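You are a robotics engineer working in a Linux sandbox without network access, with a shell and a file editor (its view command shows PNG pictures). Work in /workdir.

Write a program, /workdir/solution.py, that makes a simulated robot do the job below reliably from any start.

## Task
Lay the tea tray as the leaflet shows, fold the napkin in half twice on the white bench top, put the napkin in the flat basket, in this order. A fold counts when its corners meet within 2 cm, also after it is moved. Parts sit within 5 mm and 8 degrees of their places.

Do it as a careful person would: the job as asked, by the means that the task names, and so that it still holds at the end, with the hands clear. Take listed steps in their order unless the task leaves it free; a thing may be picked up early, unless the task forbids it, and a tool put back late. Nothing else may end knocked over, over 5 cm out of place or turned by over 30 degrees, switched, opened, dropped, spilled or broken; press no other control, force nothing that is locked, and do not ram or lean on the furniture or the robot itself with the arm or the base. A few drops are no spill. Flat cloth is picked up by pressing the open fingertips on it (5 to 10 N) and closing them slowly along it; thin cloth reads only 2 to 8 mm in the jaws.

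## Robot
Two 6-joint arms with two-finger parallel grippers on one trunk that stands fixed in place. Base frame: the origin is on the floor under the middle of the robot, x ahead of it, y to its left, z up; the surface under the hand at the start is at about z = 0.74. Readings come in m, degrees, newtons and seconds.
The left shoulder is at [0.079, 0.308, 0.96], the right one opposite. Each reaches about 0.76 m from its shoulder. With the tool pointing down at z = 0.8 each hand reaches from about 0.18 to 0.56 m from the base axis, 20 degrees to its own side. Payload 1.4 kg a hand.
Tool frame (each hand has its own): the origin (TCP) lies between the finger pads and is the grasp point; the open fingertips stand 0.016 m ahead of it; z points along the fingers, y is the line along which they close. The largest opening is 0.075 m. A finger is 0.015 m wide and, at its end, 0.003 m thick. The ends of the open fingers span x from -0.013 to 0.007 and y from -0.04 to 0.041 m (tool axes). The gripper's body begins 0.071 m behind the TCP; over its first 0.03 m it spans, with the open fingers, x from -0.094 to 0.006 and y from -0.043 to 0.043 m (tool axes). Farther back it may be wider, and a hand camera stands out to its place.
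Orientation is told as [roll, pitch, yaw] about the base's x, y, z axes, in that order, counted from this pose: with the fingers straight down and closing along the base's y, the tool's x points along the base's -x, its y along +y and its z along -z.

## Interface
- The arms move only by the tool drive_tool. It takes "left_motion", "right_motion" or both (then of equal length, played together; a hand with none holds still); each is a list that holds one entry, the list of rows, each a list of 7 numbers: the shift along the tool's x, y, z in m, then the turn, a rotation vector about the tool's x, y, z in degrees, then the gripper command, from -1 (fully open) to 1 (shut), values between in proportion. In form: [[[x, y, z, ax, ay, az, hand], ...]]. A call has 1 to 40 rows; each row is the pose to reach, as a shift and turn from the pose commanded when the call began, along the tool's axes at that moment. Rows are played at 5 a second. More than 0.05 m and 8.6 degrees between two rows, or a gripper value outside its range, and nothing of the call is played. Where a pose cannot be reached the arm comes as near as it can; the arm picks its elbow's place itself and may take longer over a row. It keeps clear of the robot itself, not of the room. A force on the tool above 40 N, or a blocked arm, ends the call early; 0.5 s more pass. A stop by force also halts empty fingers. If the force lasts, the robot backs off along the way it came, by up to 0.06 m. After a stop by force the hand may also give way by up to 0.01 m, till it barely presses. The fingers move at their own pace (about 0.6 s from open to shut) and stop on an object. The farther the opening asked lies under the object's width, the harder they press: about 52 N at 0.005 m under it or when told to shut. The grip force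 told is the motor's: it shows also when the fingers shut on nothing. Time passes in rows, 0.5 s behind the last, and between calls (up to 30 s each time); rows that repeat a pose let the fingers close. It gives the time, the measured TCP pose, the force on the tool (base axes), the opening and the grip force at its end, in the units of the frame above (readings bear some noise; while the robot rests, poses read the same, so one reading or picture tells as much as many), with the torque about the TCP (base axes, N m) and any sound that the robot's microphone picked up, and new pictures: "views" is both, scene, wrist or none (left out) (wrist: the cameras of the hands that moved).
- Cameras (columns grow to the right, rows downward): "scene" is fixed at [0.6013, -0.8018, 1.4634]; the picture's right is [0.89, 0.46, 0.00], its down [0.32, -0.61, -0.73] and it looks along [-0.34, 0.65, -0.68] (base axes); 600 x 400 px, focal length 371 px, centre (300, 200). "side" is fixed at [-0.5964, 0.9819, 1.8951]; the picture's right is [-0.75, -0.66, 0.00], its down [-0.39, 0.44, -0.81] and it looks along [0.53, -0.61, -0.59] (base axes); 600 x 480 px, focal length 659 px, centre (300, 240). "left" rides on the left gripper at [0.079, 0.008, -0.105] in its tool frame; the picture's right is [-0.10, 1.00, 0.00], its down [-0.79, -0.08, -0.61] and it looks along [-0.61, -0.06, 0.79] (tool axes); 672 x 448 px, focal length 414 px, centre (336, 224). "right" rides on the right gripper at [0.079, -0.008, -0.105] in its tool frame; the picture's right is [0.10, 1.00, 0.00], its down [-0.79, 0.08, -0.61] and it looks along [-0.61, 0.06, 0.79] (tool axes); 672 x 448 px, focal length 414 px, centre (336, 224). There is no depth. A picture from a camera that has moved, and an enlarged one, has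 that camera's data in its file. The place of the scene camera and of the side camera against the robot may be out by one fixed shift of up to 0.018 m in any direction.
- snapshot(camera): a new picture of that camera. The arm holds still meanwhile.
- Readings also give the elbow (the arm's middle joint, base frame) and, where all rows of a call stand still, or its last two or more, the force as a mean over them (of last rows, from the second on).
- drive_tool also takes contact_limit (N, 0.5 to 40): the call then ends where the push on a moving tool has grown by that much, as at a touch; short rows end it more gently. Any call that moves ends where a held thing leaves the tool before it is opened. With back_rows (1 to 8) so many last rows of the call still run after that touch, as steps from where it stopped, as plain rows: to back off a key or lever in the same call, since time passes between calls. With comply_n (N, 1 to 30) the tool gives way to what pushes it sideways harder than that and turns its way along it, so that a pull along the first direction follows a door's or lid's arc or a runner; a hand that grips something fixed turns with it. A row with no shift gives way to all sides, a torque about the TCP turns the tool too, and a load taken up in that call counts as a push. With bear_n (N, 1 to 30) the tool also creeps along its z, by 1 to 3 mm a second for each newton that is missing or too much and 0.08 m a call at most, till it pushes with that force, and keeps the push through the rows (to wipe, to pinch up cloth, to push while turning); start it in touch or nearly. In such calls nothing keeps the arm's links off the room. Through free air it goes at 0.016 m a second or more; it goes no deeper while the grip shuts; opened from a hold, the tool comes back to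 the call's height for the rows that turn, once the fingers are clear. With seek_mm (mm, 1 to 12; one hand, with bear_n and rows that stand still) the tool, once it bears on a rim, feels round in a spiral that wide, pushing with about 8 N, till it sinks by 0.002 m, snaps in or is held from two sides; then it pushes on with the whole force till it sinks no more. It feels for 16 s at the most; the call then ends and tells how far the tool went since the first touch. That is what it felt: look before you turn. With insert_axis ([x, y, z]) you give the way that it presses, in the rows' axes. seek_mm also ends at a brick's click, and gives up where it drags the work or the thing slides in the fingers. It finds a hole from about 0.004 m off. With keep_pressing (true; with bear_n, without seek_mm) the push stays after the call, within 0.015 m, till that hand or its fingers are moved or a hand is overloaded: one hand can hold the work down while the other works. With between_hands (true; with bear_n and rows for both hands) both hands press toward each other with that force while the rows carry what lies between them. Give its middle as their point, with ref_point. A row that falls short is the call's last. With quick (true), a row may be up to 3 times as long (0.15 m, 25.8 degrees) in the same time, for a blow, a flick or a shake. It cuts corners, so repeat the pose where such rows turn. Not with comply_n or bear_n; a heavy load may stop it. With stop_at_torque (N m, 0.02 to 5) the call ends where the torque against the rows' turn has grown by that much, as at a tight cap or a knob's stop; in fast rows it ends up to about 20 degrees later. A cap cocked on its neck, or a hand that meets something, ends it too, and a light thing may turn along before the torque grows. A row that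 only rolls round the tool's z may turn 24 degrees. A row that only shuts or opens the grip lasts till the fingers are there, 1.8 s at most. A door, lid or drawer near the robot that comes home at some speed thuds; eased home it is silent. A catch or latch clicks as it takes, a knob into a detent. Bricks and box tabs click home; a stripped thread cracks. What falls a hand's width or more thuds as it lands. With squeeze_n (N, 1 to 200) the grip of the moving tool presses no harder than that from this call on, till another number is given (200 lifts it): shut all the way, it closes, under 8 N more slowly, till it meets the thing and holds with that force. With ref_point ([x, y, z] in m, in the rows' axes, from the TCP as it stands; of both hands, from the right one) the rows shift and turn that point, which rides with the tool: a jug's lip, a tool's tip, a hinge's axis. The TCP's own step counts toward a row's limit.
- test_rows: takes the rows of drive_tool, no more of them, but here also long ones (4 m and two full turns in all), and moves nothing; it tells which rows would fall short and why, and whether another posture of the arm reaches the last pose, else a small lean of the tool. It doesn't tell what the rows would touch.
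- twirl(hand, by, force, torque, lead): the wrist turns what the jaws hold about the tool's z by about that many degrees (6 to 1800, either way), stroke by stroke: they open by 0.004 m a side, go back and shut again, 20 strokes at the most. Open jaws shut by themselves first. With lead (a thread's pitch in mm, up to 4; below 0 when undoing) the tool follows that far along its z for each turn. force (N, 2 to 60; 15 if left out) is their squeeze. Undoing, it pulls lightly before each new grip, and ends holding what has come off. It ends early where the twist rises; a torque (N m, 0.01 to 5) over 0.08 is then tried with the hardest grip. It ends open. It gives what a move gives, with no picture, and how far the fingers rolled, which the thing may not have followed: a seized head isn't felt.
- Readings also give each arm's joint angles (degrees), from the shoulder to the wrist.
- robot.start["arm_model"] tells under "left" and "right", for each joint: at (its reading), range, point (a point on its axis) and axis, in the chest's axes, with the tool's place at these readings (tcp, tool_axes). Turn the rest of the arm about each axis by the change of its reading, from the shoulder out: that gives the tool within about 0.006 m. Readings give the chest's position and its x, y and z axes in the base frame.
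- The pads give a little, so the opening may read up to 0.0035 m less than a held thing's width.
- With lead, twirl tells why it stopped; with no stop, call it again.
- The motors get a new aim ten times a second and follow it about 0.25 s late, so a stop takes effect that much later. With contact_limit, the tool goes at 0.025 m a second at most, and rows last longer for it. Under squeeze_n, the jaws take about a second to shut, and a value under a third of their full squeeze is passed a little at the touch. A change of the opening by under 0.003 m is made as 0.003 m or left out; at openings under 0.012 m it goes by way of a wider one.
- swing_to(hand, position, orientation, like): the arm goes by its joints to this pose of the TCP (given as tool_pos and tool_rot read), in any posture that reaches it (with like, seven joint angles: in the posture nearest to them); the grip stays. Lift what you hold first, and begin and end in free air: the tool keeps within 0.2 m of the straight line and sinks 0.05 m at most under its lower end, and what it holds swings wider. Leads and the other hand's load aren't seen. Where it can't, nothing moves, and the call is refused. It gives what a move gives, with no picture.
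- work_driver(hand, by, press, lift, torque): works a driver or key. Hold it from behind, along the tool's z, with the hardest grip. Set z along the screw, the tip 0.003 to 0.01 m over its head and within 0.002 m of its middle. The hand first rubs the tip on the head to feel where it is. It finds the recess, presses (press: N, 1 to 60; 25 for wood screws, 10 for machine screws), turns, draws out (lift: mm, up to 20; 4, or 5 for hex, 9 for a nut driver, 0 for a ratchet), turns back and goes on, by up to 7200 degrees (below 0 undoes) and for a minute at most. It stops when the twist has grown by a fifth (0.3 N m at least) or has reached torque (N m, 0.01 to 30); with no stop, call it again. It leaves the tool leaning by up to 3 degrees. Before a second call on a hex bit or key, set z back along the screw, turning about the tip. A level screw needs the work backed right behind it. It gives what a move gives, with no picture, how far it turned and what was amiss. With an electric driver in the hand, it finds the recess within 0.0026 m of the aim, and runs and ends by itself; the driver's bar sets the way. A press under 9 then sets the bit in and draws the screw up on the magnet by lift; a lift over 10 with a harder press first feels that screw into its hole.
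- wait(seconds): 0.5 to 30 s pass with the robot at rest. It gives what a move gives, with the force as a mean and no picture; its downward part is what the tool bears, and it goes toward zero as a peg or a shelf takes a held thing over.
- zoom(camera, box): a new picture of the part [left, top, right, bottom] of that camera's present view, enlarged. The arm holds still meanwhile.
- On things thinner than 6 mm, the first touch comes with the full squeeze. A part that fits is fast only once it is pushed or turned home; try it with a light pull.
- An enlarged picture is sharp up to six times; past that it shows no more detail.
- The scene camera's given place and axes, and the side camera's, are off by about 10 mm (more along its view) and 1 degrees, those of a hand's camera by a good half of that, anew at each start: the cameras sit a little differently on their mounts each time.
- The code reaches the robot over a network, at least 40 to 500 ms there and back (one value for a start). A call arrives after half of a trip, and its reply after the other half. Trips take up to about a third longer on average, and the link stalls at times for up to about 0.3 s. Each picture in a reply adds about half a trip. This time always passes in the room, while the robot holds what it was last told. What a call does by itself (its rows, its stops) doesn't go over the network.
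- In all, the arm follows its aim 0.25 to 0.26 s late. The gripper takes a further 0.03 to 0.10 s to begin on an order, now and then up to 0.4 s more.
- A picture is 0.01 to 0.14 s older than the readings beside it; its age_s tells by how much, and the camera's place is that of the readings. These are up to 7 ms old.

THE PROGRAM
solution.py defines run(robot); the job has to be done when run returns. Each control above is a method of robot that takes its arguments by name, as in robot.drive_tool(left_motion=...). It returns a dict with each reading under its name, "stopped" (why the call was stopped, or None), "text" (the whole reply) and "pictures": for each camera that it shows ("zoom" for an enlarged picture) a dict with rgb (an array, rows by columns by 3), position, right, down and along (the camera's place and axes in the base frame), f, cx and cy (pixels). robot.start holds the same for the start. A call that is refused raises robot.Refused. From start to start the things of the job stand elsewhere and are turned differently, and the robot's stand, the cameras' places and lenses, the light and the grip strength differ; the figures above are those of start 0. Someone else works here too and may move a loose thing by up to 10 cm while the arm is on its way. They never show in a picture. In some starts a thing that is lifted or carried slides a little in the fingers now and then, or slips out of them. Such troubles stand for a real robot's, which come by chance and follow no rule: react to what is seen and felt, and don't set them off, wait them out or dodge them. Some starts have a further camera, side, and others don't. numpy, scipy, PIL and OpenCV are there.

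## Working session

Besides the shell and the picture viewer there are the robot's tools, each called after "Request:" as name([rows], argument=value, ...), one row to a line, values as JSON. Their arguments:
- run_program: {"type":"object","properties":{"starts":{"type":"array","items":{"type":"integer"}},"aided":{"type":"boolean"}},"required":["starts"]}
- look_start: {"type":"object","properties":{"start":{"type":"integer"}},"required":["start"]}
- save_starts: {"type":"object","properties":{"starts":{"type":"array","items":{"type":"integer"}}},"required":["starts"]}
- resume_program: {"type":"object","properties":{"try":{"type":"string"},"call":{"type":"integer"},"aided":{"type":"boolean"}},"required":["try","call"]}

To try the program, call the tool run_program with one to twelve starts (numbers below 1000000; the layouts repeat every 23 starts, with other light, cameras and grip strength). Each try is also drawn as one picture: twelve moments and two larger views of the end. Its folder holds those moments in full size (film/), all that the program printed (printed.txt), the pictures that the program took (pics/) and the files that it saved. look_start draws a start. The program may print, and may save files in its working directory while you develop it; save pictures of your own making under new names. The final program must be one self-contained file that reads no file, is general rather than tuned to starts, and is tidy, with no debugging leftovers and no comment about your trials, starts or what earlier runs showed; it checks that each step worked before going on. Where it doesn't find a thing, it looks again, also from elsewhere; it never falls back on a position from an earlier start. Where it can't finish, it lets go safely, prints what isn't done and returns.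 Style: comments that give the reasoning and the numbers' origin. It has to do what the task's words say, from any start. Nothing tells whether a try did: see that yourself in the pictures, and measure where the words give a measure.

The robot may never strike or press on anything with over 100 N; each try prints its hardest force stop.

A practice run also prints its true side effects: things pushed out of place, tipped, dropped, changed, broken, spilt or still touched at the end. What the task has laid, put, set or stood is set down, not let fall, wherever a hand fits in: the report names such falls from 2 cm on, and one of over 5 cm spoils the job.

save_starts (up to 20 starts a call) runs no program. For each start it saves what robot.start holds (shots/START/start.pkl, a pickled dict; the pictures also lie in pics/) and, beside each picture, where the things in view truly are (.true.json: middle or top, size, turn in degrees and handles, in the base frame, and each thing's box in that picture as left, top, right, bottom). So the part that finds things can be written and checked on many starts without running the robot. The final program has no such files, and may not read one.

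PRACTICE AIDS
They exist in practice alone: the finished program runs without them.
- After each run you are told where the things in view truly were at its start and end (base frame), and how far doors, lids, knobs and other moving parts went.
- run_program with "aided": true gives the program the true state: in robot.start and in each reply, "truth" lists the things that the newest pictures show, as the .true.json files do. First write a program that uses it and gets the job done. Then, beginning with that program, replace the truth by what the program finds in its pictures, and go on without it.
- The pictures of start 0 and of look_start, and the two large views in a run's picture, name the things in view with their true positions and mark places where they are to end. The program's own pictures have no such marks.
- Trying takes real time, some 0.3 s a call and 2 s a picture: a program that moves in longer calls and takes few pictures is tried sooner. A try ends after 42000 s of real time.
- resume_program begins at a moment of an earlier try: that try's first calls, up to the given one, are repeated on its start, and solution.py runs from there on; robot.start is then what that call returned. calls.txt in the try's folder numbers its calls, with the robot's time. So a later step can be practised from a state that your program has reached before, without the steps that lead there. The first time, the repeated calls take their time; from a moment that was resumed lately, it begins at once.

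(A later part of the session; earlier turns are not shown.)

Request:
run_program(starts=[100,101,102,103,104,108,11,111,19,2,8,109], aided=true)

```text
start 100: the program ran to its end; ended at 204 s after 98 calls; force stops 1, the hardest at 42 N; side effects: none; picture: runs/035_start100/film.png
truly, at the start (base frame, m): tea tray middle [0.321, 0.421, 0.748], turned -77.0 degrees; clay teapot middle [0.54, 0.249, 0.773], turned 10.0 degrees; tea tin middle [0.62, 0.45, 0.774], turned -54.0 degrees; small cup middle [0.296, 0.226, 0.768], turned -7.0 degrees; small cup middle [0.508, -0.215, 0.768], turned -23.0 degrees; small cup middle [0.513, -0.429, 0.768], turned -31.0 degrees; tea strainer middle [0.602, -0.327, 0.758], turned 117.0 degrees; teapot lid middle [0.499, -0.301, 0.753], turned -85.0 degrees; napkin middle [0.384, -0.001, 0.74], its own corners [[0.229, 0.158, 0.742], [0.226, -0.145, 0.741], [0.53, -0.153, 0.741], [0.532, 0.149, 0.741]], 100% lying open; white bench top top [0.528, 0.0, 0.74], turned -90.0 degrees; napkin basket top [0.299, -0.322, 0.744], turned -93.0 degrees; flat basket middle [0.299, -0.322, 0.754], turned -93.0 degrees
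truly, at the end (base frame, m): tea tray middle [0.321, 0.421, 0.748], turned -77.0 degrees; clay teapot middle [0.54, 0.249, 0.773], turned 10.0 degrees; tea tin middle [0.62, 0.45, 0.774], turned -54.0 degrees; small cup middle [0.296, 0.226, 0.768], turned -7.0 degrees; small cup middle [0.508, -0.215, 0.768], turned -23.0 degrees; small cup middle [0.513, -0.429, 0.768], turned -31.0 degrees; tea strainer middle [0.602, -0.327, 0.758], turned 117.0 degrees; teapot lid middle [0.499, -0.301, 0.753], turned -85.0 degrees; napkin middle [0.372, -0.055, 0.755], its own corners [[0.407, -0.122, 0.741], [0.477, -0.142, 0.744], [0.376, 0.022, 0.741], [0.32, -0.011, 0.741]], 30% lying open; white bench top top [0.528, 0.0, 0.74], turned -90.0 degrees; napkin basket top [0.302, -0.311, 0.744], turned -93.0 degrees; flat basket middle [0.302, -0.311, 0.754], turned -93.0 degrees

start 101: the program ran to its end; ended at 161 s after 74 calls; force stops 0; side effects: none; picture: runs/035_start101/film.png
truly, at the start (base frame, m): tea tray middle [0.347, 0.134, 0.748], turned -180.0 degrees; clay teapot middle [0.567, 0.177, 0.773], turned 82.0 degrees; tea tin middle [0.476, 0.33, 0.774], turned -168.0 degrees; small cup middle [0.585, 0.003, 0.768], turned -136.0 degrees; small cup middle [0.543, -0.553, 0.768], turned 179.0 degrees; small cup middle [0.573, -0.633, 0.768], turned -79.0 degrees; tea strainer middle [0.587, -0.145, 0.758], turned 49.0 degrees; teapot lid middle [0.605, -0.311, 0.753], turned -73.0 degrees; napkin middle [0.384, -0.151, 0.74], its own corners [[0.229, 0.008, 0.742], [0.226, -0.295, 0.741], [0.53, -0.303, 0.741], [0.532, -0.001, 0.741]], 100% lying open; white bench top top [0.528, -0.15, 0.74], turned -90.0 degrees;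 napkin basket top [0.306, -0.435, 0.744], turned -92.0 degrees; flat basket middle [0.306, -0.435, 0.754], turned -92.0 degrees
truly, at the end (base frame, m): tea tray middle [0.347, 0.134, 0.748], turned -180.0 degrees; clay teapot middle [0.567, 0.177, 0.773], turned 82.0 degrees; tea tin middle [0.476, 0.33, 0.774], turned -168.0 degrees; small cup middle [0.585, 0.003, 0.768], turned -136.0 degrees; small cup middle [0.543, -0.553, 0.768], turned 179.0 degrees; small cup middle [0.573, -0.633, 0.768], turned -79.0 degrees; tea strainer middle [0.587, -0.145, 0.758], turned 49.0 degrees; teapot lid middle [0.605, -0.311, 0.753], turned -73.0 degrees; napkin middle [0.366, -0.187, 0.753], its own corners [[0.393, -0.178, 0.741], [0.467, -0.282, 0.741], [0.417, -0.059, 0.741], [0.321, -0.128, 0.741]], 37% lying open; white bench top top [0.528, -0.15, 0.74], turned -90.0 degrees; napkin basket top [0.306, -0.435, 0.744], turned -92.0 degrees; flat basket middle [0.306, -0.435, 0.754], turned -92.0 degrees

start 102: the program ran to its end; ended at 71 s after 33 calls; force stops 0; side effects: none; picture: runs/035_start102/film.png
truly, at the start (base frame, m): tea tray middle [0.298, 0.346, 0.748], turned -91.0 degrees; clay teapot middle [0.528, 0.232, 0.773], turned -14.0 degrees; tea tin middle [0.709, 0.344, 0.774], turned 104.0 degrees; small cup middle [0.481, 0.455, 0.768], turned 46.0 degrees; small cup middle [0.549, -0.198, 0.768], turned 107.0 degrees; small cup middle [0.663, -0.268, 0.768], turned 169.0 degrees; tea strainer middle [0.456, -0.194, 0.758], turned 5.0 degrees; teapot lid middle [0.569, -0.456, 0.753], turned -9.0 degrees; napkin middle [0.384, -0.001, 0.74], its own corners [[0.229, 0.158, 0.742], [0.226, -0.145, 0.741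], [0.53, -0.153, 0.741], [0.532, 0.149, 0.741]], 100% lying open; white bench top top [0.528, 0.0, 0.74], turned -90.0 degrees; napkin basket top [0.29, -0.309, 0.744], turned -86.0 degrees; flat basket middle [0.29, -0.309, 0.754], turned -86.0 degrees
truly, at the end (base frame, m): tea tray middle [0.298, 0.346, 0.748], turned -91.0 degrees; clay teapot middle [0.528, 0.232, 0.773], turned -14.0 degrees; tea tin middle [0.709, 0.344, 0.774], turned 104.0 degrees; small cup middle [0.481, 0.455, 0.768], turned 46.0 degrees; small cup middle [0.549, -0.198, 0.768], turned 107.0 degrees; small cup middle [0.663, -0.268, 0.768], turned 169.0 degrees; tea strainer middle [0.456, -0.194, 0.758], turned 5.0 degrees; teapot lid middle [0.569, -0.456, 0.753], turned -9.0 degrees; napkin middle [0.396, 0.004, 0.743], its own corners [[0.278, 0.101, 0.741], [0.544, 0.053, 0.741], [0.545, 0.066, 0.741], [0.279, 0.099, 0.742]], 50% lying open; white bench top top [0.528, 0.0, 0.74], turned -90.0 degrees; napkin basket top [0.29, -0.309, 0.744], turned -86.0 degrees; leaflet middle [0.723, 0.001, 0.873], turned -90.0 degrees; flat basket middle [0.29, -0.309, 0.754], turned -86.0 degrees

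start 103: the program ran to its end; ended at 209 s after 99 calls; force stops 0; side effects: none; picture: runs/035_start103/film.png
truly, at the start (base frame, m): tea tray middle [0.373, 0.486, 0.748], turned 86.0 degrees; clay teapot middle [0.55, 0.246, 0.773], turned -9.0 degrees; tea tin middle [0.592, 0.383, 0.774], turned -148.0 degrees; small cup middle [0.625, 0.484, 0.768], turned -12.0 degrees; small cup middle [0.697, -0.273, 0.768], turned 96.0 degrees; small cup middle [0.554, -0.358, 0.768], turned 58.0 degrees; tea strainer middle [0.546, -0.449, 0.758], turned 82.0 degrees; teapot lid middle [0.456, -0.282, 0.753], turned -28.0 degrees; napkin middle [0.384, -0.001, 0.74], its own corners [[0.229, 0.158, 0.742], [0.226, -0.145, 0.741], [0.53, -0.153, 0.741], [0.532, 0.149, 0.741]], 100% lying open; white bench top top [0.528, 0.0, 0.74], turned -90.0 degrees; napkin basket top [0.283, -0.289, 0.744], turned -91.0 degrees; flat basket middle [0.283, -0.289, 0.754], turned -91.0 degrees
truly, at the end (base frame, m): tea tray middle [0.373, 0.486, 0.748], turned 86.0 degrees; clay teapot middle [0.55, 0.246, 0.773], turned -9.0 degrees; tea tin middle [0.592, 0.383, 0.774], turned -148.0 degrees; small cup middle [0.625, 0.484, 0.768], turned -12.0 degrees; small cup middle [0.697, -0.273, 0.768], turned 96.0 degrees; small cup middle [0.554, -0.358, 0.768], turned 58.0 degrees; tea strainer middle [0.546, -0.449, 0.758], turned 82.0 degrees; teapot lid middle [0.456, -0.282, 0.753], turned -28.0 degrees; napkin middle [0.367, -0.051, 0.753], its own corners [[0.39, -0.125, 0.741], [0.488, -0.113, 0.741], [0.411, 0.079, 0.741], [0.303, 0.009, 0.74]], 35% lying open; white bench top top [0.528, 0.0, 0.74], turned -90.0 degrees; napkin basket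 top [0.251, -0.451, 0.744], turned -90.0 degrees; flat basket middle [0.251, -0.451, 0.754], turned -90.0 degrees

start 104: the program ran to its end; ended at 192 s after 94 calls; force stops 0; side effects: none; picture: runs/035_start104/film.png
truly, at the start (base frame, m): tea tray middle [0.365, 0.238, 0.748], turned -81.0 degrees; clay teapot middle [0.57, 0.172, 0.773], turned 180.0 degrees; tea tin middle [0.597, 0.432, 0.774], turned -125.0 degrees; small cup middle [0.55, 0.331, 0.768], turned -114.0 degrees; small cup middle [0.576, -0.349, 0.768], turned -113.0 degrees; small cup middle [0.656, -0.444, 0.768], turned 93.0 degrees; tea strainer middle [0.517, -0.475, 0.758], turned -150.0 degrees; teapot lid middle [0.565, -0.259, 0.753], turned 2.0 degrees; napkin middle [0.369, -0.112, 0.74], its own corners [[0.206, 0.038, 0.742], [0.219, -0.264, 0.741], [0.523, -0.256, 0.741], [0.509, 0.046, 0.741]], 100% lying open; white bench top top [0.528, -0.1, 0.74], turned -90.0 degrees; napkin basket top [0.294, -0.393, 0.744], turned -85.0 degrees; flat basket middle [0.294, -0.393, 0.754], turned -85.0 degrees
truly, at the end (base frame, m): tea tray middle [0.365, 0.238, 0.748], turned -81.0 degrees; clay teapot middle [0.57, 0.172, 0.773], turned 180.0 degrees; tea tin middle [0.597, 0.432, 0.774], turned -125.0 degrees; small cup middle [0.55, 0.331, 0.768], turned -114.0 degrees; small cup middle [0.576, -0.349, 0.768], turned -113.0 degrees; small cup middle [0.656, -0.444, 0.768], turned 93.0 degrees; tea strainer middle [0.517, -0.475, 0.758], turned -150.0 degrees; teapot lid middle [0.565, -0.259, 0.753], turned 2.0 degrees; napkin middle [0.373, -0.107, 0.75], its own corners [[0.427, -0.199, 0.741], [0.461, -0.118, 0.741], [0.416, 0.002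, 0.741], [0.429, -0.039, 0.743]], 30% lying open; white bench top top [0.528, -0.1, 0.74], turned -90.0 degrees; napkin basket top [0.294, -0.393, 0.744], turned -85.0 degrees; flat basket middle [0.294, -0.393, 0.754], turned -85.0 degrees

start 108: the program ran to its end; ended at 166 s after 80 calls; force stops 0; side effects: none; picture: runs/035_start108/film.png
truly, at the start (base frame, m): tea tray middle [0.301, 0.243, 0.748], turned -93.0 degrees; clay teapot middle [0.504, 0.232, 0.773], turned -14.0 degrees; tea tin middle [0.486, 0.484, 0.774], turned 78.0 degrees; small cup middle [0.471, 0.403, 0.768], turned 0.0 degrees; small cup middle [0.513, -0.262, 0.768], turned -95.0 degrees; small cup middle [0.579, -0.177, 0.768], turned 157.0 degrees; tea strainer middle [0.474, -0.385, 0.758], turned -111.0 degrees; teapot lid middle [0.582, -0.354, 0.753], turned 156.0 degrees; napkin middle [0.384, -0.051, 0.74], its own corners [[0.229, 0.108, 0.742], [0.226, -0.195, 0.741], [0.53, -0.203, 0.741], [0.532, 0.099, 0.741]], 100% lying open; white bench top top [0.528, -0.05, 0.74], turned -90.0 degrees; napkin basket top [0.287, -0.361, 0.744], turned -91.0 degrees; flat basket middle [0.287, -0.361, 0.754], turned -91.0 degrees
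truly, at the end (base frame, m): tea tray middle [0.301, 0.243, 0.748], turned -93.0 degrees; clay teapot middle [0.504, 0.232, 0.773], turned -14.0 degrees; tea tin middle [0.486, 0.484, 0.774], turned 78.0 degrees; small cup middle [0.471, 0.403, 0.768], turned 0.0 degrees; small cup middle [0.513, -0.262, 0.768], turned -95.0 degrees; small cup middle [0.579, -0.177, 0.768], turned 157.0 degrees; tea strainer middle [0.474, -0.385, 0.758], turned -111.0 degrees; teapot lid middle [0.582, -0.354, 0.753], turned 156.0 degrees; napkin middle [0.367, -0.091, 0.749], its own corners [[0.437, -0.192, 0.741], [0.495, -0.124, 0.741], [0.427, 0.019, 0.741], [0.385, -0.009, 0.741]], 37% lying open; white bench top top [0.528, -0.05, 0.74], turned -90.0 degrees; napkin basket top [0.287, -0.361, 0.744], turned -91.0 degrees; flat basket middle [0.287, -0.361, 0.754], turned -91.0 degrees

start 11: the program ran to its end; ended at 179 s after 83 calls; force stops 0; side effects: none; picture: runs/035_start11/film.png
truly, at the start (base frame, m): tea tray middle [0.373, 0.486, 0.748], turned 86.0 degrees; clay teapot middle [0.55, 0.246, 0.773], turned -9.0 degrees; tea tin middle [0.592, 0.383, 0.774], turned -148.0 degrees; small cup middle [0.625, 0.484, 0.768], turned -12.0 degrees; small cup middle [0.697, -0.273, 0.768], turned 96.0 degrees; small cup middle [0.554, -0.358, 0.768], turned 58.0 degrees; tea strainer middle [0.546, -0.449, 0.758], turned 82.0 degrees; teapot lid middle [0.456, -0.282, 0.753], turned -28.0 degrees; napkin middle [0.384, -0.001, 0.74], its own corners [[0.229, 0.158, 0.742], [0.226, -0.145, 0.741], [0.53, -0.153, 0.741], [0.532, 0.149, 0.741]], 100% lying open; white bench top top [0.528, 0.0, 0.74], turned -90.0 degrees; napkin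 basket top [0.283, -0.289, 0.744], turned -91.0 degrees; flat basket middle [0.283, -0.289, 0.754], turned -91.0 degrees
truly, at the end (base frame, m): tea tray middle [0.373, 0.486, 0.748], turned 86.0 degrees; clay teapot middle [0.55, 0.246, 0.773], turned -9.0 degrees; tea tin middle [0.592, 0.383, 0.774], turned -148.0 degrees; small cup middle [0.625, 0.484, 0.768], turned -12.0 degrees; small cup middle [0.697, -0.273, 0.768], turned 96.0 degrees; small cup middle [0.554, -0.358, 0.768], turned 58.0 degrees; tea strainer middle [0.546, -0.449, 0.758], turned 82.0 degrees; teapot lid middle [0.456, -0.282, 0.753], turned -28.0 degrees; napkin middle [0.389, -0.06, 0.756], its own corners [[0.417, -0.086, 0.741], [0.488, -0.059, 0.741], [0.481, -0.017, 0.741], [0.422, -0.089, 0.742]], 27% lying open; white bench top top [0.528, 0.0, 0.74], turned -90.0 degrees; napkin basket top [0.283, -0.289, 0.744], turned -91.0 degrees; flat basket middle [0.283, -0.289, 0.754], turned -91.0 degrees

start 111: the program ran to its end; ended at 169 s after 79 calls; force stops 0; side effects: napkin basket is still touched; picture: runs/035_start111/film.png
truly, at the start (base frame, m): tea tray middle [0.363, 0.283, 0.748], turned -90.0 degrees; clay teapot middle [0.565, 0.188, 0.773], turned 3.0 degrees; tea tin middle [0.764, 0.268, 0.774], turned -118.0 degrees; small cup middle [0.487, 0.484, 0.768], turned 100.0 degrees; small cup middle [0.535, -0.304, 0.768], turned -117.0 degrees; small cup middle [0.53, -0.396, 0.768], turned -152.0 degrees; tea strainer middle [0.714, -0.318, 0.758], turned -98.0 degrees; teapot lid middle [0.741, -0.41, 0.753], turned -84.0 degrees; napkin middle [0.45, -0.064, 0.74], its own corners [[0.304, 0.103, 0.742], [0.284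, -0.198, 0.741], [0.587, -0.225, 0.741], [0.607, 0.077, 0.741]], 100% lying open; white bench top top [0.578, -0.05, 0.74], turned -90.0 degrees; napkin basket top [0.342, -0.336, 0.744], turned -84.0 degrees; flat basket middle [0.342, -0.336, 0.754], turned -84.0 degrees
truly, at the end (base frame, m): tea tray middle [0.363, 0.283, 0.748], turned -90.0 degrees; clay teapot middle [0.566, 0.188, 0.773], turned 4.0 degrees; tea tin middle [0.764, 0.268, 0.774], turned -118.0 degrees; small cup middle [0.487, 0.484, 0.768], turned 100.0 degrees; small cup middle [0.535, -0.304, 0.768], turned -117.0 degrees; small cup middle [0.53, -0.396, 0.768], turned -152.0 degrees; tea strainer middle [0.714, -0.318, 0.758], turned -98.0 degrees; teapot lid middle [0.741, -0.41, 0.753], turned -84.0 degrees; napkin middle [0.363, -0.061, 0.753], its own corners [[0.415, -0.136, 0.741], [0.479, -0.118, 0.741], [0.404, 0.064, 0.741], [0.313, -0.031, 0.741]], 33% lying open; white bench top top [0.578, -0.05, 0.74], turned -90.0 degrees; napkin basket top [0.36, -0.327, 0.744], turned -85.0 degrees; flat basket middle [0.36, -0.327, 0.754], turned -85.0 degrees; leaflet middle [0.762, -0.048, 0.873], turned -92.0 degrees

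start 19: the program ran to its end; ended at 195 s after 107 calls; force stops 0; side effects: none; picture: runs/035_start19/film.png
truly, at the start (base frame, m): tea tray middle [0.363, 0.283, 0.748], turned -90.0 degrees; clay teapot middle [0.565, 0.188, 0.773], turned 3.0 degrees; tea tin middle [0.764, 0.268, 0.774], turned -118.0 degrees; small cup middle [0.487, 0.484, 0.768], turned 100.0 degrees; small cup middle [0.535, -0.304, 0.768], turned -117.0 degrees; small cup middle [0.53, -0.396, 0.768], turned -152.0 degrees; tea strainer middle [0.714, -0.318, 0.758], turned -98.0 degrees; teapot lid middle [0.741, -0.41, 0.753], turned -84.0 degrees; napkin middle [0.45, -0.064, 0.74], its own corners [[0.304, 0.103, 0.742], [0.284, -0.198, 0.741], [0.587, -0.225, 0.741], [0.607, 0.077, 0.741]], 100% lying open; white bench top top [0.578, -0.05, 0.74], turned -90.0 degrees; napkin basket top [0.342, -0.336, 0.744], turned -84.0 degrees; flat basket middle [0.342, -0.336, 0.754], turned -84.0 degrees
truly, at the end (base frame, m): tea tray middle [0.363, 0.283, 0.748], turned -90.0 degrees; clay teapot middle [0.565, 0.188, 0.773], turned 3.0 degrees; tea tin middle [0.764, 0.268, 0.774], turned -118.0 degrees; small cup middle [0.487, 0.484, 0.768], turned 100.0 degrees; small cup middle [0.535, -0.304, 0.768], turned -117.0 degrees; small cup middle [0.53, -0.396, 0.768], turned -152.0 degrees; tea strainer middle [0.714, -0.318, 0.758], turned -98.0 degrees; teapot lid middle [0.741, -0.41, 0.753], turned -84.0 degrees; napkin middle [0.382, -0.065, 0.756], its own corners [[0.398, -0.122, 0.741], [0.487, -0.067, 0.744], [0.47, -0.032, 0.741], [0.387, -0.088, 0.741]], 26% lying open; white bench top top [0.578, -0.05, 0.74], turned -90.0 degrees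; napkin basket top [0.331, -0.333, 0.744], turned -86.0 degrees; flat basket middle [0.331, -0.333, 0.754], turned -86.0 degrees

start 2: the program ran to its end; ended at 200 s after 103 calls; force stops 0; side effects: none; picture: runs/035_start2/film.png
truly, at the start (base frame, m): tea tray middle [0.367, 0.387, 0.748], turned -87.0 degrees; clay teapot middle [0.578, 0.322, 0.773], turned 0.0 degrees; tea tin middle [0.76, 0.353, 0.774], turned -31.0 degrees; small cup middle [0.649, 0.528, 0.768], turned -75.0 degrees; small cup middle [0.676, -0.341, 0.768], turned -127.0 degrees; small cup middle [0.637, -0.237, 0.768], turned 156.0 degrees; tea strainer middle [0.546, -0.172, 0.758], turned -99.0 degrees; teapot lid middle [0.554, -0.351, 0.753], turned -85.0 degrees; napkin middle [0.452, 0.05, 0.74], its own corners [[0.287, 0.199, 0.742], [0.303, -0.103, 0.741], [0.607, -0.093, 0.741], [0.591, 0.209, 0.741]], 100% lying open; white bench top top [0.578, 0.05, 0.74], turned -90.0 degrees; napkin basket top [0.354, -0.275, 0.744], turned -99.0 degrees; flat basket middle [0.354, -0.275, 0.754], turned -99.0 degrees
truly, at the end (base frame, m): tea tray middle [0.367, 0.387, 0.748], turned -87.0 degrees; clay teapot middle [0.578, 0.322, 0.773], turned 0.0 degrees; tea tin middle [0.76, 0.353, 0.774], turned -31.0 degrees; small cup middle [0.649, 0.528, 0.768], turned -75.0 degrees; small cup middle [0.676, -0.341, 0.768], turned -127.0 degrees; small cup middle [0.637, -0.237, 0.768], turned 156.0 degrees; tea strainer middle [0.546, -0.172, 0.758], turned -99.0 degrees; teapot lid middle [0.554, -0.351, 0.753], turned -85.0 degrees; napkin middle [0.404, 0.036, 0.749], its own corners [[0.294, 0.131, 0.741], [0.541, 0.038, 0.741], [0.448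, 0.119, 0.744], [0.377, 0.106, 0.741]], 38% lying open; white bench top top [0.578, 0.05, 0.74], turned -90.0 degrees; napkin basket top [0.354, -0.275, 0.744], turned -99.0 degrees; flat basket middle [0.354, -0.275, 0.754], turned -99.0 degrees

start 8: the program ran to its end; ended at 217 s after 95 calls; force stops 0; side effects: none; picture: runs/035_start8/film.png
truly, at the start (base frame, m): tea tray middle [0.321, 0.421, 0.748], turned -77.0 degrees; clay teapot middle [0.54, 0.249, 0.773], turned 10.0 degrees; tea tin middle [0.62, 0.45, 0.774], turned -54.0 degrees; small cup middle [0.296, 0.226, 0.768], turned -7.0 degrees; small cup middle [0.508, -0.215, 0.768], turned -23.0 degrees; small cup middle [0.513, -0.429, 0.768], turned -31.0 degrees; tea strainer middle [0.602, -0.327, 0.758], turned 117.0 degrees; teapot lid middle [0.499, -0.301, 0.753], turned -85.0 degrees; napkin middle [0.384, -0.001, 0.74], its own corners [[0.229, 0.158, 0.742], [0.226, -0.145, 0.741], [0.53, -0.153, 0.741], [0.532, 0.149, 0.741]], 100% lying open; white bench top top [0.528, 0.0, 0.74], turned -90.0 degrees; napkin basket top [0.299, -0.322, 0.744], turned -93.0 degrees; flat basket middle [0.299, -0.322, 0.754], turned -93.0 degrees
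truly, at the end (base frame, m): tea tray middle [0.321, 0.421, 0.748], turned -77.0 degrees; clay teapot middle [0.54, 0.249, 0.773], turned 10.0 degrees; tea tin middle [0.62, 0.45, 0.774], turned -54.0 degrees; small cup middle [0.296, 0.227, 0.768], turned -6.0 degrees; small cup middle [0.508, -0.215, 0.768], turned -23.0 degrees; small cup middle [0.513, -0.429, 0.768], turned -31.0 degrees; tea strainer middle [0.602, -0.327, 0.758], turned 117.0 degrees; teapot lid middle [0.499, -0.301, 0.753], turned -85.0 degrees; napkin middle [0.328, -0.299, 0.755], its own corners [[0.359, -0.216, 0.788], [0.366, -0.215, 0.789], [0.351, -0.217, 0.789], [0.338, -0.223, 0.778]], 27% lying open; white bench top top [0.528, 0.0, 0.74], turned -90.0 degrees; napkin basket top [0.299, -0.322, 0.744], turned -93.0 degrees; flat basket middle [0.299, -0.322, 0.754], turned -93.0 degrees

start 109: the program ran to its end; ended at 148 s after 81 calls; force stops 0; side effects: none; picture: runs/035_start109/film.png
truly, at the start (base frame, m): tea tray middle [0.338, 0.159, 0.748], turned -89.0 degrees; clay teapot middle [0.54, 0.09, 0.773], turned -6.0 degrees; tea tin middle [0.569, 0.233, 0.774], turned 167.0 degrees; small cup middle [0.62, 0.362, 0.768], turned -169.0 degrees; small cup middle [0.561, -0.378, 0.768], turned 162.0 degrees; small cup middle [0.576, -0.536, 0.768], turned -111.0 degrees; tea strainer middle [0.627, -0.142, 0.758], turned 85.0 degrees; teapot lid middle [0.714, -0.371, 0.753], turned 5.0 degrees; napkin middle [0.385, -0.148, 0.74], its own corners [[0.231, 0.011, 0.742], [0.226, -0.291, 0.741], [0.53, -0.301, 0.741], [0.534, 0.001, 0.741]], 100% lying open; white bench top top [0.578, -0.15, 0.74], turned -90.0 degrees; napkin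 basket top [0.359, -0.46, 0.744], turned -91.0 degrees; flat basket middle [0.359, -0.46, 0.754], turned -91.0 degrees
truly, at the end (base frame, m): tea tray middle [0.338, 0.159, 0.748], turned -89.0 degrees; clay teapot middle [0.54, 0.09, 0.773], turned -6.0 degrees; tea tin middle [0.569, 0.233, 0.774], turned 167.0 degrees; small cup middle [0.62, 0.362, 0.768], turned -169.0 degrees; small cup middle [0.561, -0.378, 0.768], turned 162.0 degrees; small cup middle [0.576, -0.536, 0.768], turned -111.0 degrees; tea strainer middle [0.627, -0.142, 0.758], turned 85.0 degrees; teapot lid middle [0.714, -0.371, 0.753], turned 5.0 degrees; napkin middle [0.38, -0.205, 0.755], its own corners [[0.393, -0.234, 0.741], [0.477, -0.247, 0.744], [0.463, -0.234, 0.743], [0.397, -0.225, 0.741]], 26% lying open; white bench top top [0.578, -0.15, 0.74], turned -90.0 degrees; napkin basket top [0.359, -0.46, 0.744], turned -91.0 degrees; flat basket middle [0.359, -0.46, 0.754], turned -91.0 degrees
```

```bash
cd /workdir; cat tr.sh; ./tr.sh 035 'press\|shut l\| up \|touch\|FIRST\|TURN\|SECOND' | cut -c1-900
```

```text
#!/bin/bash
# tr.sh RUN [grep -v pattern]
for d in /workdir/runs/$1_start*; do echo == ${d##*start}; grep -v -e "'inset'" -e 'NAP start' ${2:+-e "$2"} $d/trace.txt | sed -E 's/NAP //; s/open [0-9.]+ //; s/, /,/g; s/roll //g; s/^[0-9]+    moved/   m/; s/; the commanded.*//; s/ z \[[0-4],[0-4],[0-4],[0-4]\]//' | cut -c1-130; done
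== 100
20 F1 bR[3,146,1] tR[-1,150,2] bL[306,147,1] tL[301,149,1] 40.0 39.8
29 slid l [-4.7,9.4,2.4] 9.9 0.0 r [-10.,2.,0.9] 8.1 0.0
32 turned 82 bR[5,146,1] tR[1,150,2] bL[303,148,1] tL[300,148,1] 0.0 0.0
40 arched l [1.4,0.1,0.9] 6.0 0.0434
44 arch bR[25,160,1] tR[21,164,2] bL[287,158,1] tL[283,159,1] 70.4 75.1
66 grip bR[21,156,1] tR[22,156,2] bL[290,154,1] tL[279,151,2] 1.6 1.6
69 hang [-24,46,6] [-46,-72,-23] [22,-55,-23] [47,82,39] max 190 1.6 1.6
71 down [-76,48,-4] [11,-62,-4] [86,-62,12] [-21,76,-4] max 195 1.6 1.6
75 PACKET [-75,52,-1] [12,-59,-1] [82,-79,2] [-19,85,-1] max 204 74.5 75.1
88 gripped [-75,52,-1] [12,-59,-1] [82,-79,2] [-19,85,-1] max 204 74.5 0.0
91 rim [-77,50,-1] [14,-58,-1] [85,-76,2] [-22,85,-1] max 204 74.5 0.0
97 BASKET [-77,50,-1] [14,-58,-1] [85,-76,2] [-22,85,-1] max 204 74.5 74.9
97 at [85.,258.,2.]
== 101
17 F1 bR[3,147,1] tR[0,150,2] bL[304,149,1] tL[301,148,2] 16.3 16.3
25 slid l [-3.8,9.6,2.3] 7.5 0.0 r [-9.,2.4,1.5] 7.1 0.0
28 turned 78 bR[5,145,1] tR[4,151,2] bL[301,150,1] tL[299,146,2] 0.0 0.0
35 arched l [0.5,0.2,1.2] 3.8 0.043
39 arch bR[22,159,1] tR[21,164,2] bL[287,160,1] tL[285,157,2] 69.5 75.0
64 grip bR[17,150,1] tR[17,152,2] bL[292,151,1] tL[285,148,2] 1.6 1.8
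67 hang [-22,42,7] [-46,-70,-19] [28,-47,-19] [40,74,30] max 173 1.6 1.6
69 down [-74,34,0] [-1,-15,0] [70,-120,0] [5,100,0] max 230 1.6 1.6
73 PACKET [-79,34,0] [-7,-16,0] [68,-120,0] [17,103,0] max 228 75.0 75.0
74 GAVE UP no carry [('l',0),('l',0),('l',0),('l',0),('r',1),('r',1),('r',1),('r',1)] ['run2222','run2337','carry2301']
== 102
22 F1 bR[1,142,1] tR[0,154,1] bL[305,148,1] tL[302,148,2] 40.5 40.2
30 slid l [-2.8,9.7,2.2] 7.2 0.0 r [-6.4,-1.5,1.1] 7.7 0.0
33 turned 81 bR[17,141,1] tR[18,155,1] bL[287,149,1] tL[286,147,2] 0.0 0.0
33 GAVE UP no second [('l',0),('l',0),('l',0),('l',0),('l',0),('l',0)] ['run2222','run2329']
== 103
21 F1 bR[4,144,1] tR[-1,153,1] bL[305,145,1] tL[301,152,1] 39.8 39.8
31 slid l [-3.8,8.,2.4] 8.2 0.0 r [-8.5,-1.6,0.5] 11.4 0.0
34 turned 85 bR[13,143,1] tR[10,153,1] bL[293,146,1] tL[292,150,1] 0.0 0.0
41 arched l [0.9,0.,0.5] 6.2 0.0433
45 arch bR[30,156,1] tR[28,167,1] bL[288,149,1] tL[288,152,1] 69.8 74.9
68 grip bR[23,153,1] tR[23,157,2] bL[296,144,1] tL[291,144,2] 1.6 1.6
71 hang [-37,42,8] [-55,-76,-21] [31,-43,-21] [62,76,34] max 199 1.6 1.6
73 down [-89,54,-1] [-12,-86,0] [83,-82,0] [18,114,0] max 219 1.6 1.6
77 PACKET [-95,47,-1] [-8,-88,0] [90,-76,0] [13,116,0] max 221 74.9 74.9
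89 gripped [-95,47,-1] [-8,-88,0] [90,-76,0] [13,116,0] max 221 74.9 9.7
92 rim [-95,47,-1] [-9,-87,0] [90,-76,0] [14,116,0] max 221 74.9 11.3
98 BASKET [-95,47,-1] [-9,-87,0] [90,-76,0] [14,116,0] max 221 74.9 74.9
98 at [115.,252.,1.]
== 104
21 F1 bR[2,146,1] tR[0,150,2] bL[304,150,1] tL[302,146,2] 16.2 16.4
29 slid l [-0.6,8.9,2.2] 5.9 0.0 r [-8.7,3.,3.8] 8.5 0.0
32 turned 74 bR[27,146,1] tR[26,150,2] bL[287,151,1] tL[268,145,2] 0.0 0.0
42 slid l [-1.,7.8,1.5] 8.5 0.0 r [-0.1,-14.1,2.1] 7.9 0.0
45 turned 87 bR[25,146,1] tR[25,150,2] bL[290,151,1] tL[269,145,2] 0.0 0.0
54 arched l [-2.1,1.1,1.] 8.5 0.0328
58 arch bR[43,158,1] tR[43,161,2] bL[292,152,1] tL[278,150,1] 70.4 74.9
84 grip bR[37,143,1] tR[34,146,2] bL[302,146,1] tL[289,145,1] 1.6 1.6
87 hang [-9,41,-10] [-59,-90,-17] [-5,-30,-17] [72,80,43] max 222 1.6 1.6
89 down [-4,49,3] [-7,-110,-1] [28,-30,-1] [-17,90,-1] max 200 1.6 1.6
93 PACKET [-4,49,1] [-6,-111,-1] [28,-30,-1] [-17,90,-1] max 201 74.5 75.1
94 GAVE UP no carry [('l',0),('l',0),('l',0),('l',0),('r',0),('r',0),('r',0),('r',0)] ['run2222','run2337','carry2301']
== 108
20 F1 bR[2,137,1] tR[0,159,1] bL[305,149,1] tL[302,147,2] 40.3 39.9
31 slid l [-1.7,4.6,3.] 8.6 0.0 r [-9.7,-3.7,1.5] 8.1 0.0
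34 turned 81 bR[7,137,1] tR[7,159,1] bL[297,149,1] tL[296,147,2] 0.0 0.0
44 arched l [1.6,-0.7,0.6] 4.8 0.0359
48 arch bR[28,153,1] tR[31,174,1] bL[285,160,1] tL[284,159,2] 70.0 75.0
70 grip bR[13,129,1] tR[10,136,2] bL[296,139,1] tL[292,134,2] 1.6 1.6
73 hang [-31,53,18] [-46,-97,-22] [30,-29,-22] [47,74,27] max 200 1.6 1.6
75 down [-47,68,0] [2,-115,0] [58,-48,0] [-13,95,0] max 210 1.6 1.6
79 PACKET [-51,68,0] [1,-116,0] [59,-48,0] [-9,96,0] max 211 74.6 74.6
80 GAVE UP no carry [('l',0),('l',0),('l',0),('l',0),('r',0),('r',0),('r',0),('r',0)] ['run2222','run2337','carry2301']
== 109
22 F1 bR[1,145,1] tR[0,151,2] bL[304,151,1] tL[302,145,2] 40.3 39.6
32 slid l [-5.9,11.9,3.5] 8.0 0.0 r [-7.2,-0.4,1.6] 8.5 0.0
35 turned 78 bR[3,144,1] tR[3,152,2] bL[302,150,1] tL[300,146,2] 0.0 0.0
46 arched l [0.3,-0.8,0.4] 6.8 0.0516
50 arch bR[14,154,1] tR[15,161,1] bL[293,159,1] tL[292,156,2] 69.6 74.9
71 grip bR[11,145,1] tR[14,147,1] bL[297,151,1] tL[294,146,2] 0.0 1.7
74 hang [-26,-5,1] [-38,-10,0] [32,7,0] [31,8,0] max 72 0.0 1.7
76 down [-37,8,-3] [-40,-1,-3] [45,-7,2] [31,0,5] max 85 0.0 1.7
80 PACKET [-35,10,-1] [-39,1,-1] [44,-12,2] [31,1,1] max 85 74.9 74.9
81 GAVE UP no carry [('l',0),('l',0),('l',0),('l',0),('r',0),('r',0),('r',0),('r',0)] ['run2222','run2337','carry2301']
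== 11
21 F1 bR[2,146,1] tR[-1,150,2] bL[305,150,1] tL[302,146,2] 39.5 40.3
30 slid l [-1.5,9.8,2.4] 8.4 0.0 r [-6.6,4.1,0.] 6.8 0.0
33 turned 78 bR[4,145,1] tR[2,151,2] bL[302,149,1] tL[300,147,2] 0.0 0.0
44 arched l [3.2,-1.7,0.3] 7.6 0.0353
48 arch bR[3,149,1] tR[7,158,1] bL[288,159,1] tL[285,156,2] 70.0 74.5
73 grip bR[-3,137,1] tR[2,140,1] bL[291,155,1] tL[286,149,2] 0.0 1.8
76 hang [-51,4,0] [-66,0,-1] [32,-10,-1] [86,5,0] max 152 0.0 1.8
78 down [-28,-25,1] [-33,-22,0] [36,3,0] [26,46,0] max 90 0.0 1.8
82 PACKET [-30,-26,1] [-35,-23,0] [36,4,0] [29,46,0] max 94 74.9 74.5
83 GAVE UP no carry [('l',0),('r',5),('r',5),('l',0),('r',0),('r',0),('r',0),('r',0)] ['run2222','run2337','carry2301']
== 111
21 F1 bR[2,145,1] tR[0,151,2] bL[305,149,1] tL[301,147,2] 15.6 16.3
30 slid l [2.7,4.2,2.4] 6.0 0.0 r [-8.2,1.7,1.3] 7.7 0.0
33 turned 82 bR[7,144,1] tR[5,152,2] bL[299,149,1] tL[296,147,2] 0.0 0.0
42 arched l [-0.6,-0.3,1.] 5.3 0.0353
46 arch bR[28,159,1] tR[27,165,2] bL[281,163,1] tL[280,160,2] 70.3 74.9
64 grip bR[23,151,1] tR[24,152,1] bL[283,158,1] tL[280,153,2] 1.4 1.7
67 hang [-23,48,0] [-61,-76,-19] [23,-48,-19] [61,76,36] max 202 1.4 1.7
69 down [-86,27,-1] [13,-79,0] [74,-65,0] [-3,117,0] max 197 1.4 1.7
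73 PACKET [-90,24,0] [12,-81,0] [76,-63,0] [1,119,0] max 200 74.9 74.9
79 stopped None
== 19
21 F1 bR[3,145,1] tR[-1,151,2] bL[304,149,1] tL[302,147,2] 40.0 40.0
31 slid l [-1.4,8.6,3.] 7.7 0.0 r [-9.8,-5.1,-0.5] 9.3 0.0
34 turned 84 bR[3,143,1] tR[2,153,2] bL[302,148,1] tL[301,148,2] 0.0 0.0
43 arched l [-0.,-1.2,0.9] 6.6 0.0522
47 arch bR[16,157,1] tR[15,167,2] bL[291,159,1] tL[290,157,2] 70.2 75.0
73 grip bR[9,143,1] tR[11,146,1] bL[300,151,1] tL[291,149,2] 0.0 1.6
76 hang [-22,12,0] [-38,-8,0] [21,-6,0] [37,1,0] max 75 0.0 1.6
78 down [-48,-11,-1] [-37,-45,-1] [52,10,1] [34,45,-1] max 114 0.0 1.6
82 PACKET [-48,-11,-1] [-37,-45,-1] [51,10,2] [34,45,-1] max 115 74.8 74.8
96 gripped [-48,-11,-1] [-37,-45,-1] [51,10,2] [34,45,-1] max 115 74.8 8.8
100 rim [-49,-6,-1] [-42,-41,-1] [52,5,2] [39,41,-1] max 115 74.8 0.0
106 BASKET [-49,-6,-1] [-42,-41,-1] [52,5,2] [39,41,-1] max 115 74.8 75.0
106 at [121.,247.,2.]
== 2
21 F1 bR[20,146,1] tR[-6,150,1] bL[322,136,1] tL[272,160,1] 39.9 40.2
30 slid l [-2.2,10.7,2.7] 7.6 0.0 r [-6.,2.8,-0.6] 7.2 0.0
33 turned 79 bR[22,146,1] tR[-4,150,1] bL[322,134,1] tL[269,162,1] 0.0 0.0
43 arched l [2.,1.4,0.5] 7.4 0.051
47 arch bR[25,148,1] tR[-3,150,1] bL[312,140,1] tL[270,164,1] 69.9 74.7
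72 grip bR[24,147,1] tR[-3,149,1] bL[313,139,1] tL[263,167,1] 1.5 0.3
75 hang [68,4,59] [-187,30,-31] [62,-46,-31] [56,11,2] max 271 1.5 0.3
77 down [-37,7,0] [-120,33,0] [127,-60,0] [30,21,1] max 263 1.5 0.3
81 PACKET [-38,8,-1] [-121,33,-1] [126,-60,-1] [33,21,2] max 263 75.0 75.0
93 gripped [-38,8,-1] [-121,33,-1] [126,-60,-1] [33,21,2] max 263 75.0 0.0
96 rim [-39,2,-1] [-125,14,-1] [134,-41,-1] [30,25,2] max 263 75.0 0.0
102 BASKET [-39,2,-1] [-125,14,-1] [134,-41,-1] [30,25,2] max 263 75.0 75.0
102 at [4.,381.,2.]
== 8
21 F1 bR[2,146,1] tR[0,150,2] bL[304,149,1] tL[301,147,2] 15.7 16.5
29 slid l [-2.8,6.2,2.6] 6.8 0.0 r [-7.4,-2.8,-0.3] 6.9 0.0
32 turned 84 bR[5,146,1] tR[4,150,2] bL[299,151,1] tL[300,145,2] 0.0 0.0
43 arched l [0.9,-0.1,0.7] 7.8 0.0518
47 arch bR[11,154,1] tR[12,158,2] bL[290,157,1] tL[289,153,2] 69.7 75.0
68 grip bR[8,146,1] tR[13,147,1] bL[296,150,1] tL[291,146,2] 2.0 2.0
71 hang [-64,-3,2] [-64,1,-8] [54,-4,-11] [75,7,17] max 141 2.0 2.0
73 down [-62,-12,-6] [-28,5,-5] [55,-4,-5] [34,12,15] max 118 2.0 1.7
77 PACKET [-64,-12,0] [-30,5,0] [58,-5,0] [36,12,0] max 122 75.0 75.0
85 gripped [-64,-11,0] [-32,4,0] [58,-5,0] [38,11,0] max 122 75.0 2.0
88 rim [-54,-25,0] [-25,-4,0] [51,11,0] [28,17,0] max 110 75.0 1.4
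94 BASKET [-15,-6,-8] [5,2,2] [12,3,3] [-3,1,3] max 31 75.0 75.0
94 at [44.,109.,46.]
```

```bash
cd /workdir && cat seq.py | head -30; python3 seq.py 4 0.5 035/100,8,19,111/in 035/100,8,19,111/grip 035/100,8,19,111/hang 035/100,8,19,111/packet
```

```text
import sys
from dev_util import *
# seq.py cols scale tag run:start,...  all pictures of a tag ; optional slice a:b
cols=int(sys.argv[1]); sc=float(sys.argv[2]); ims=[];lab=[]
for spec in sys.argv[3:]:
    run,starts,tag,*sl=spec.split('/')
    for s in starts.split(','):
        L=loadlog(f'{run}_start{s}'); es=[e for e in L['log'] if e['r'].get('pictures') and e['tag']==tag]
        if sl: es=[es[int(i)] for i in sl[0].split(',') if -len(es)<=int(i)<len(es)]
        for e in es:
            im=pic(e)['rgb']
            if e['args'].get('camera') in('left','right'): im=im[::-1,::-1]
            ims.append(cv2.resize(im,(int(672*sc),int(448*sc)),interpolation=cv2.INTER_AREA)); lab.append(f"{s} {e['n']} {e['args'].get('camera','')[:1]}")
sheet(ims,cols,'v/a.png',lab)
```

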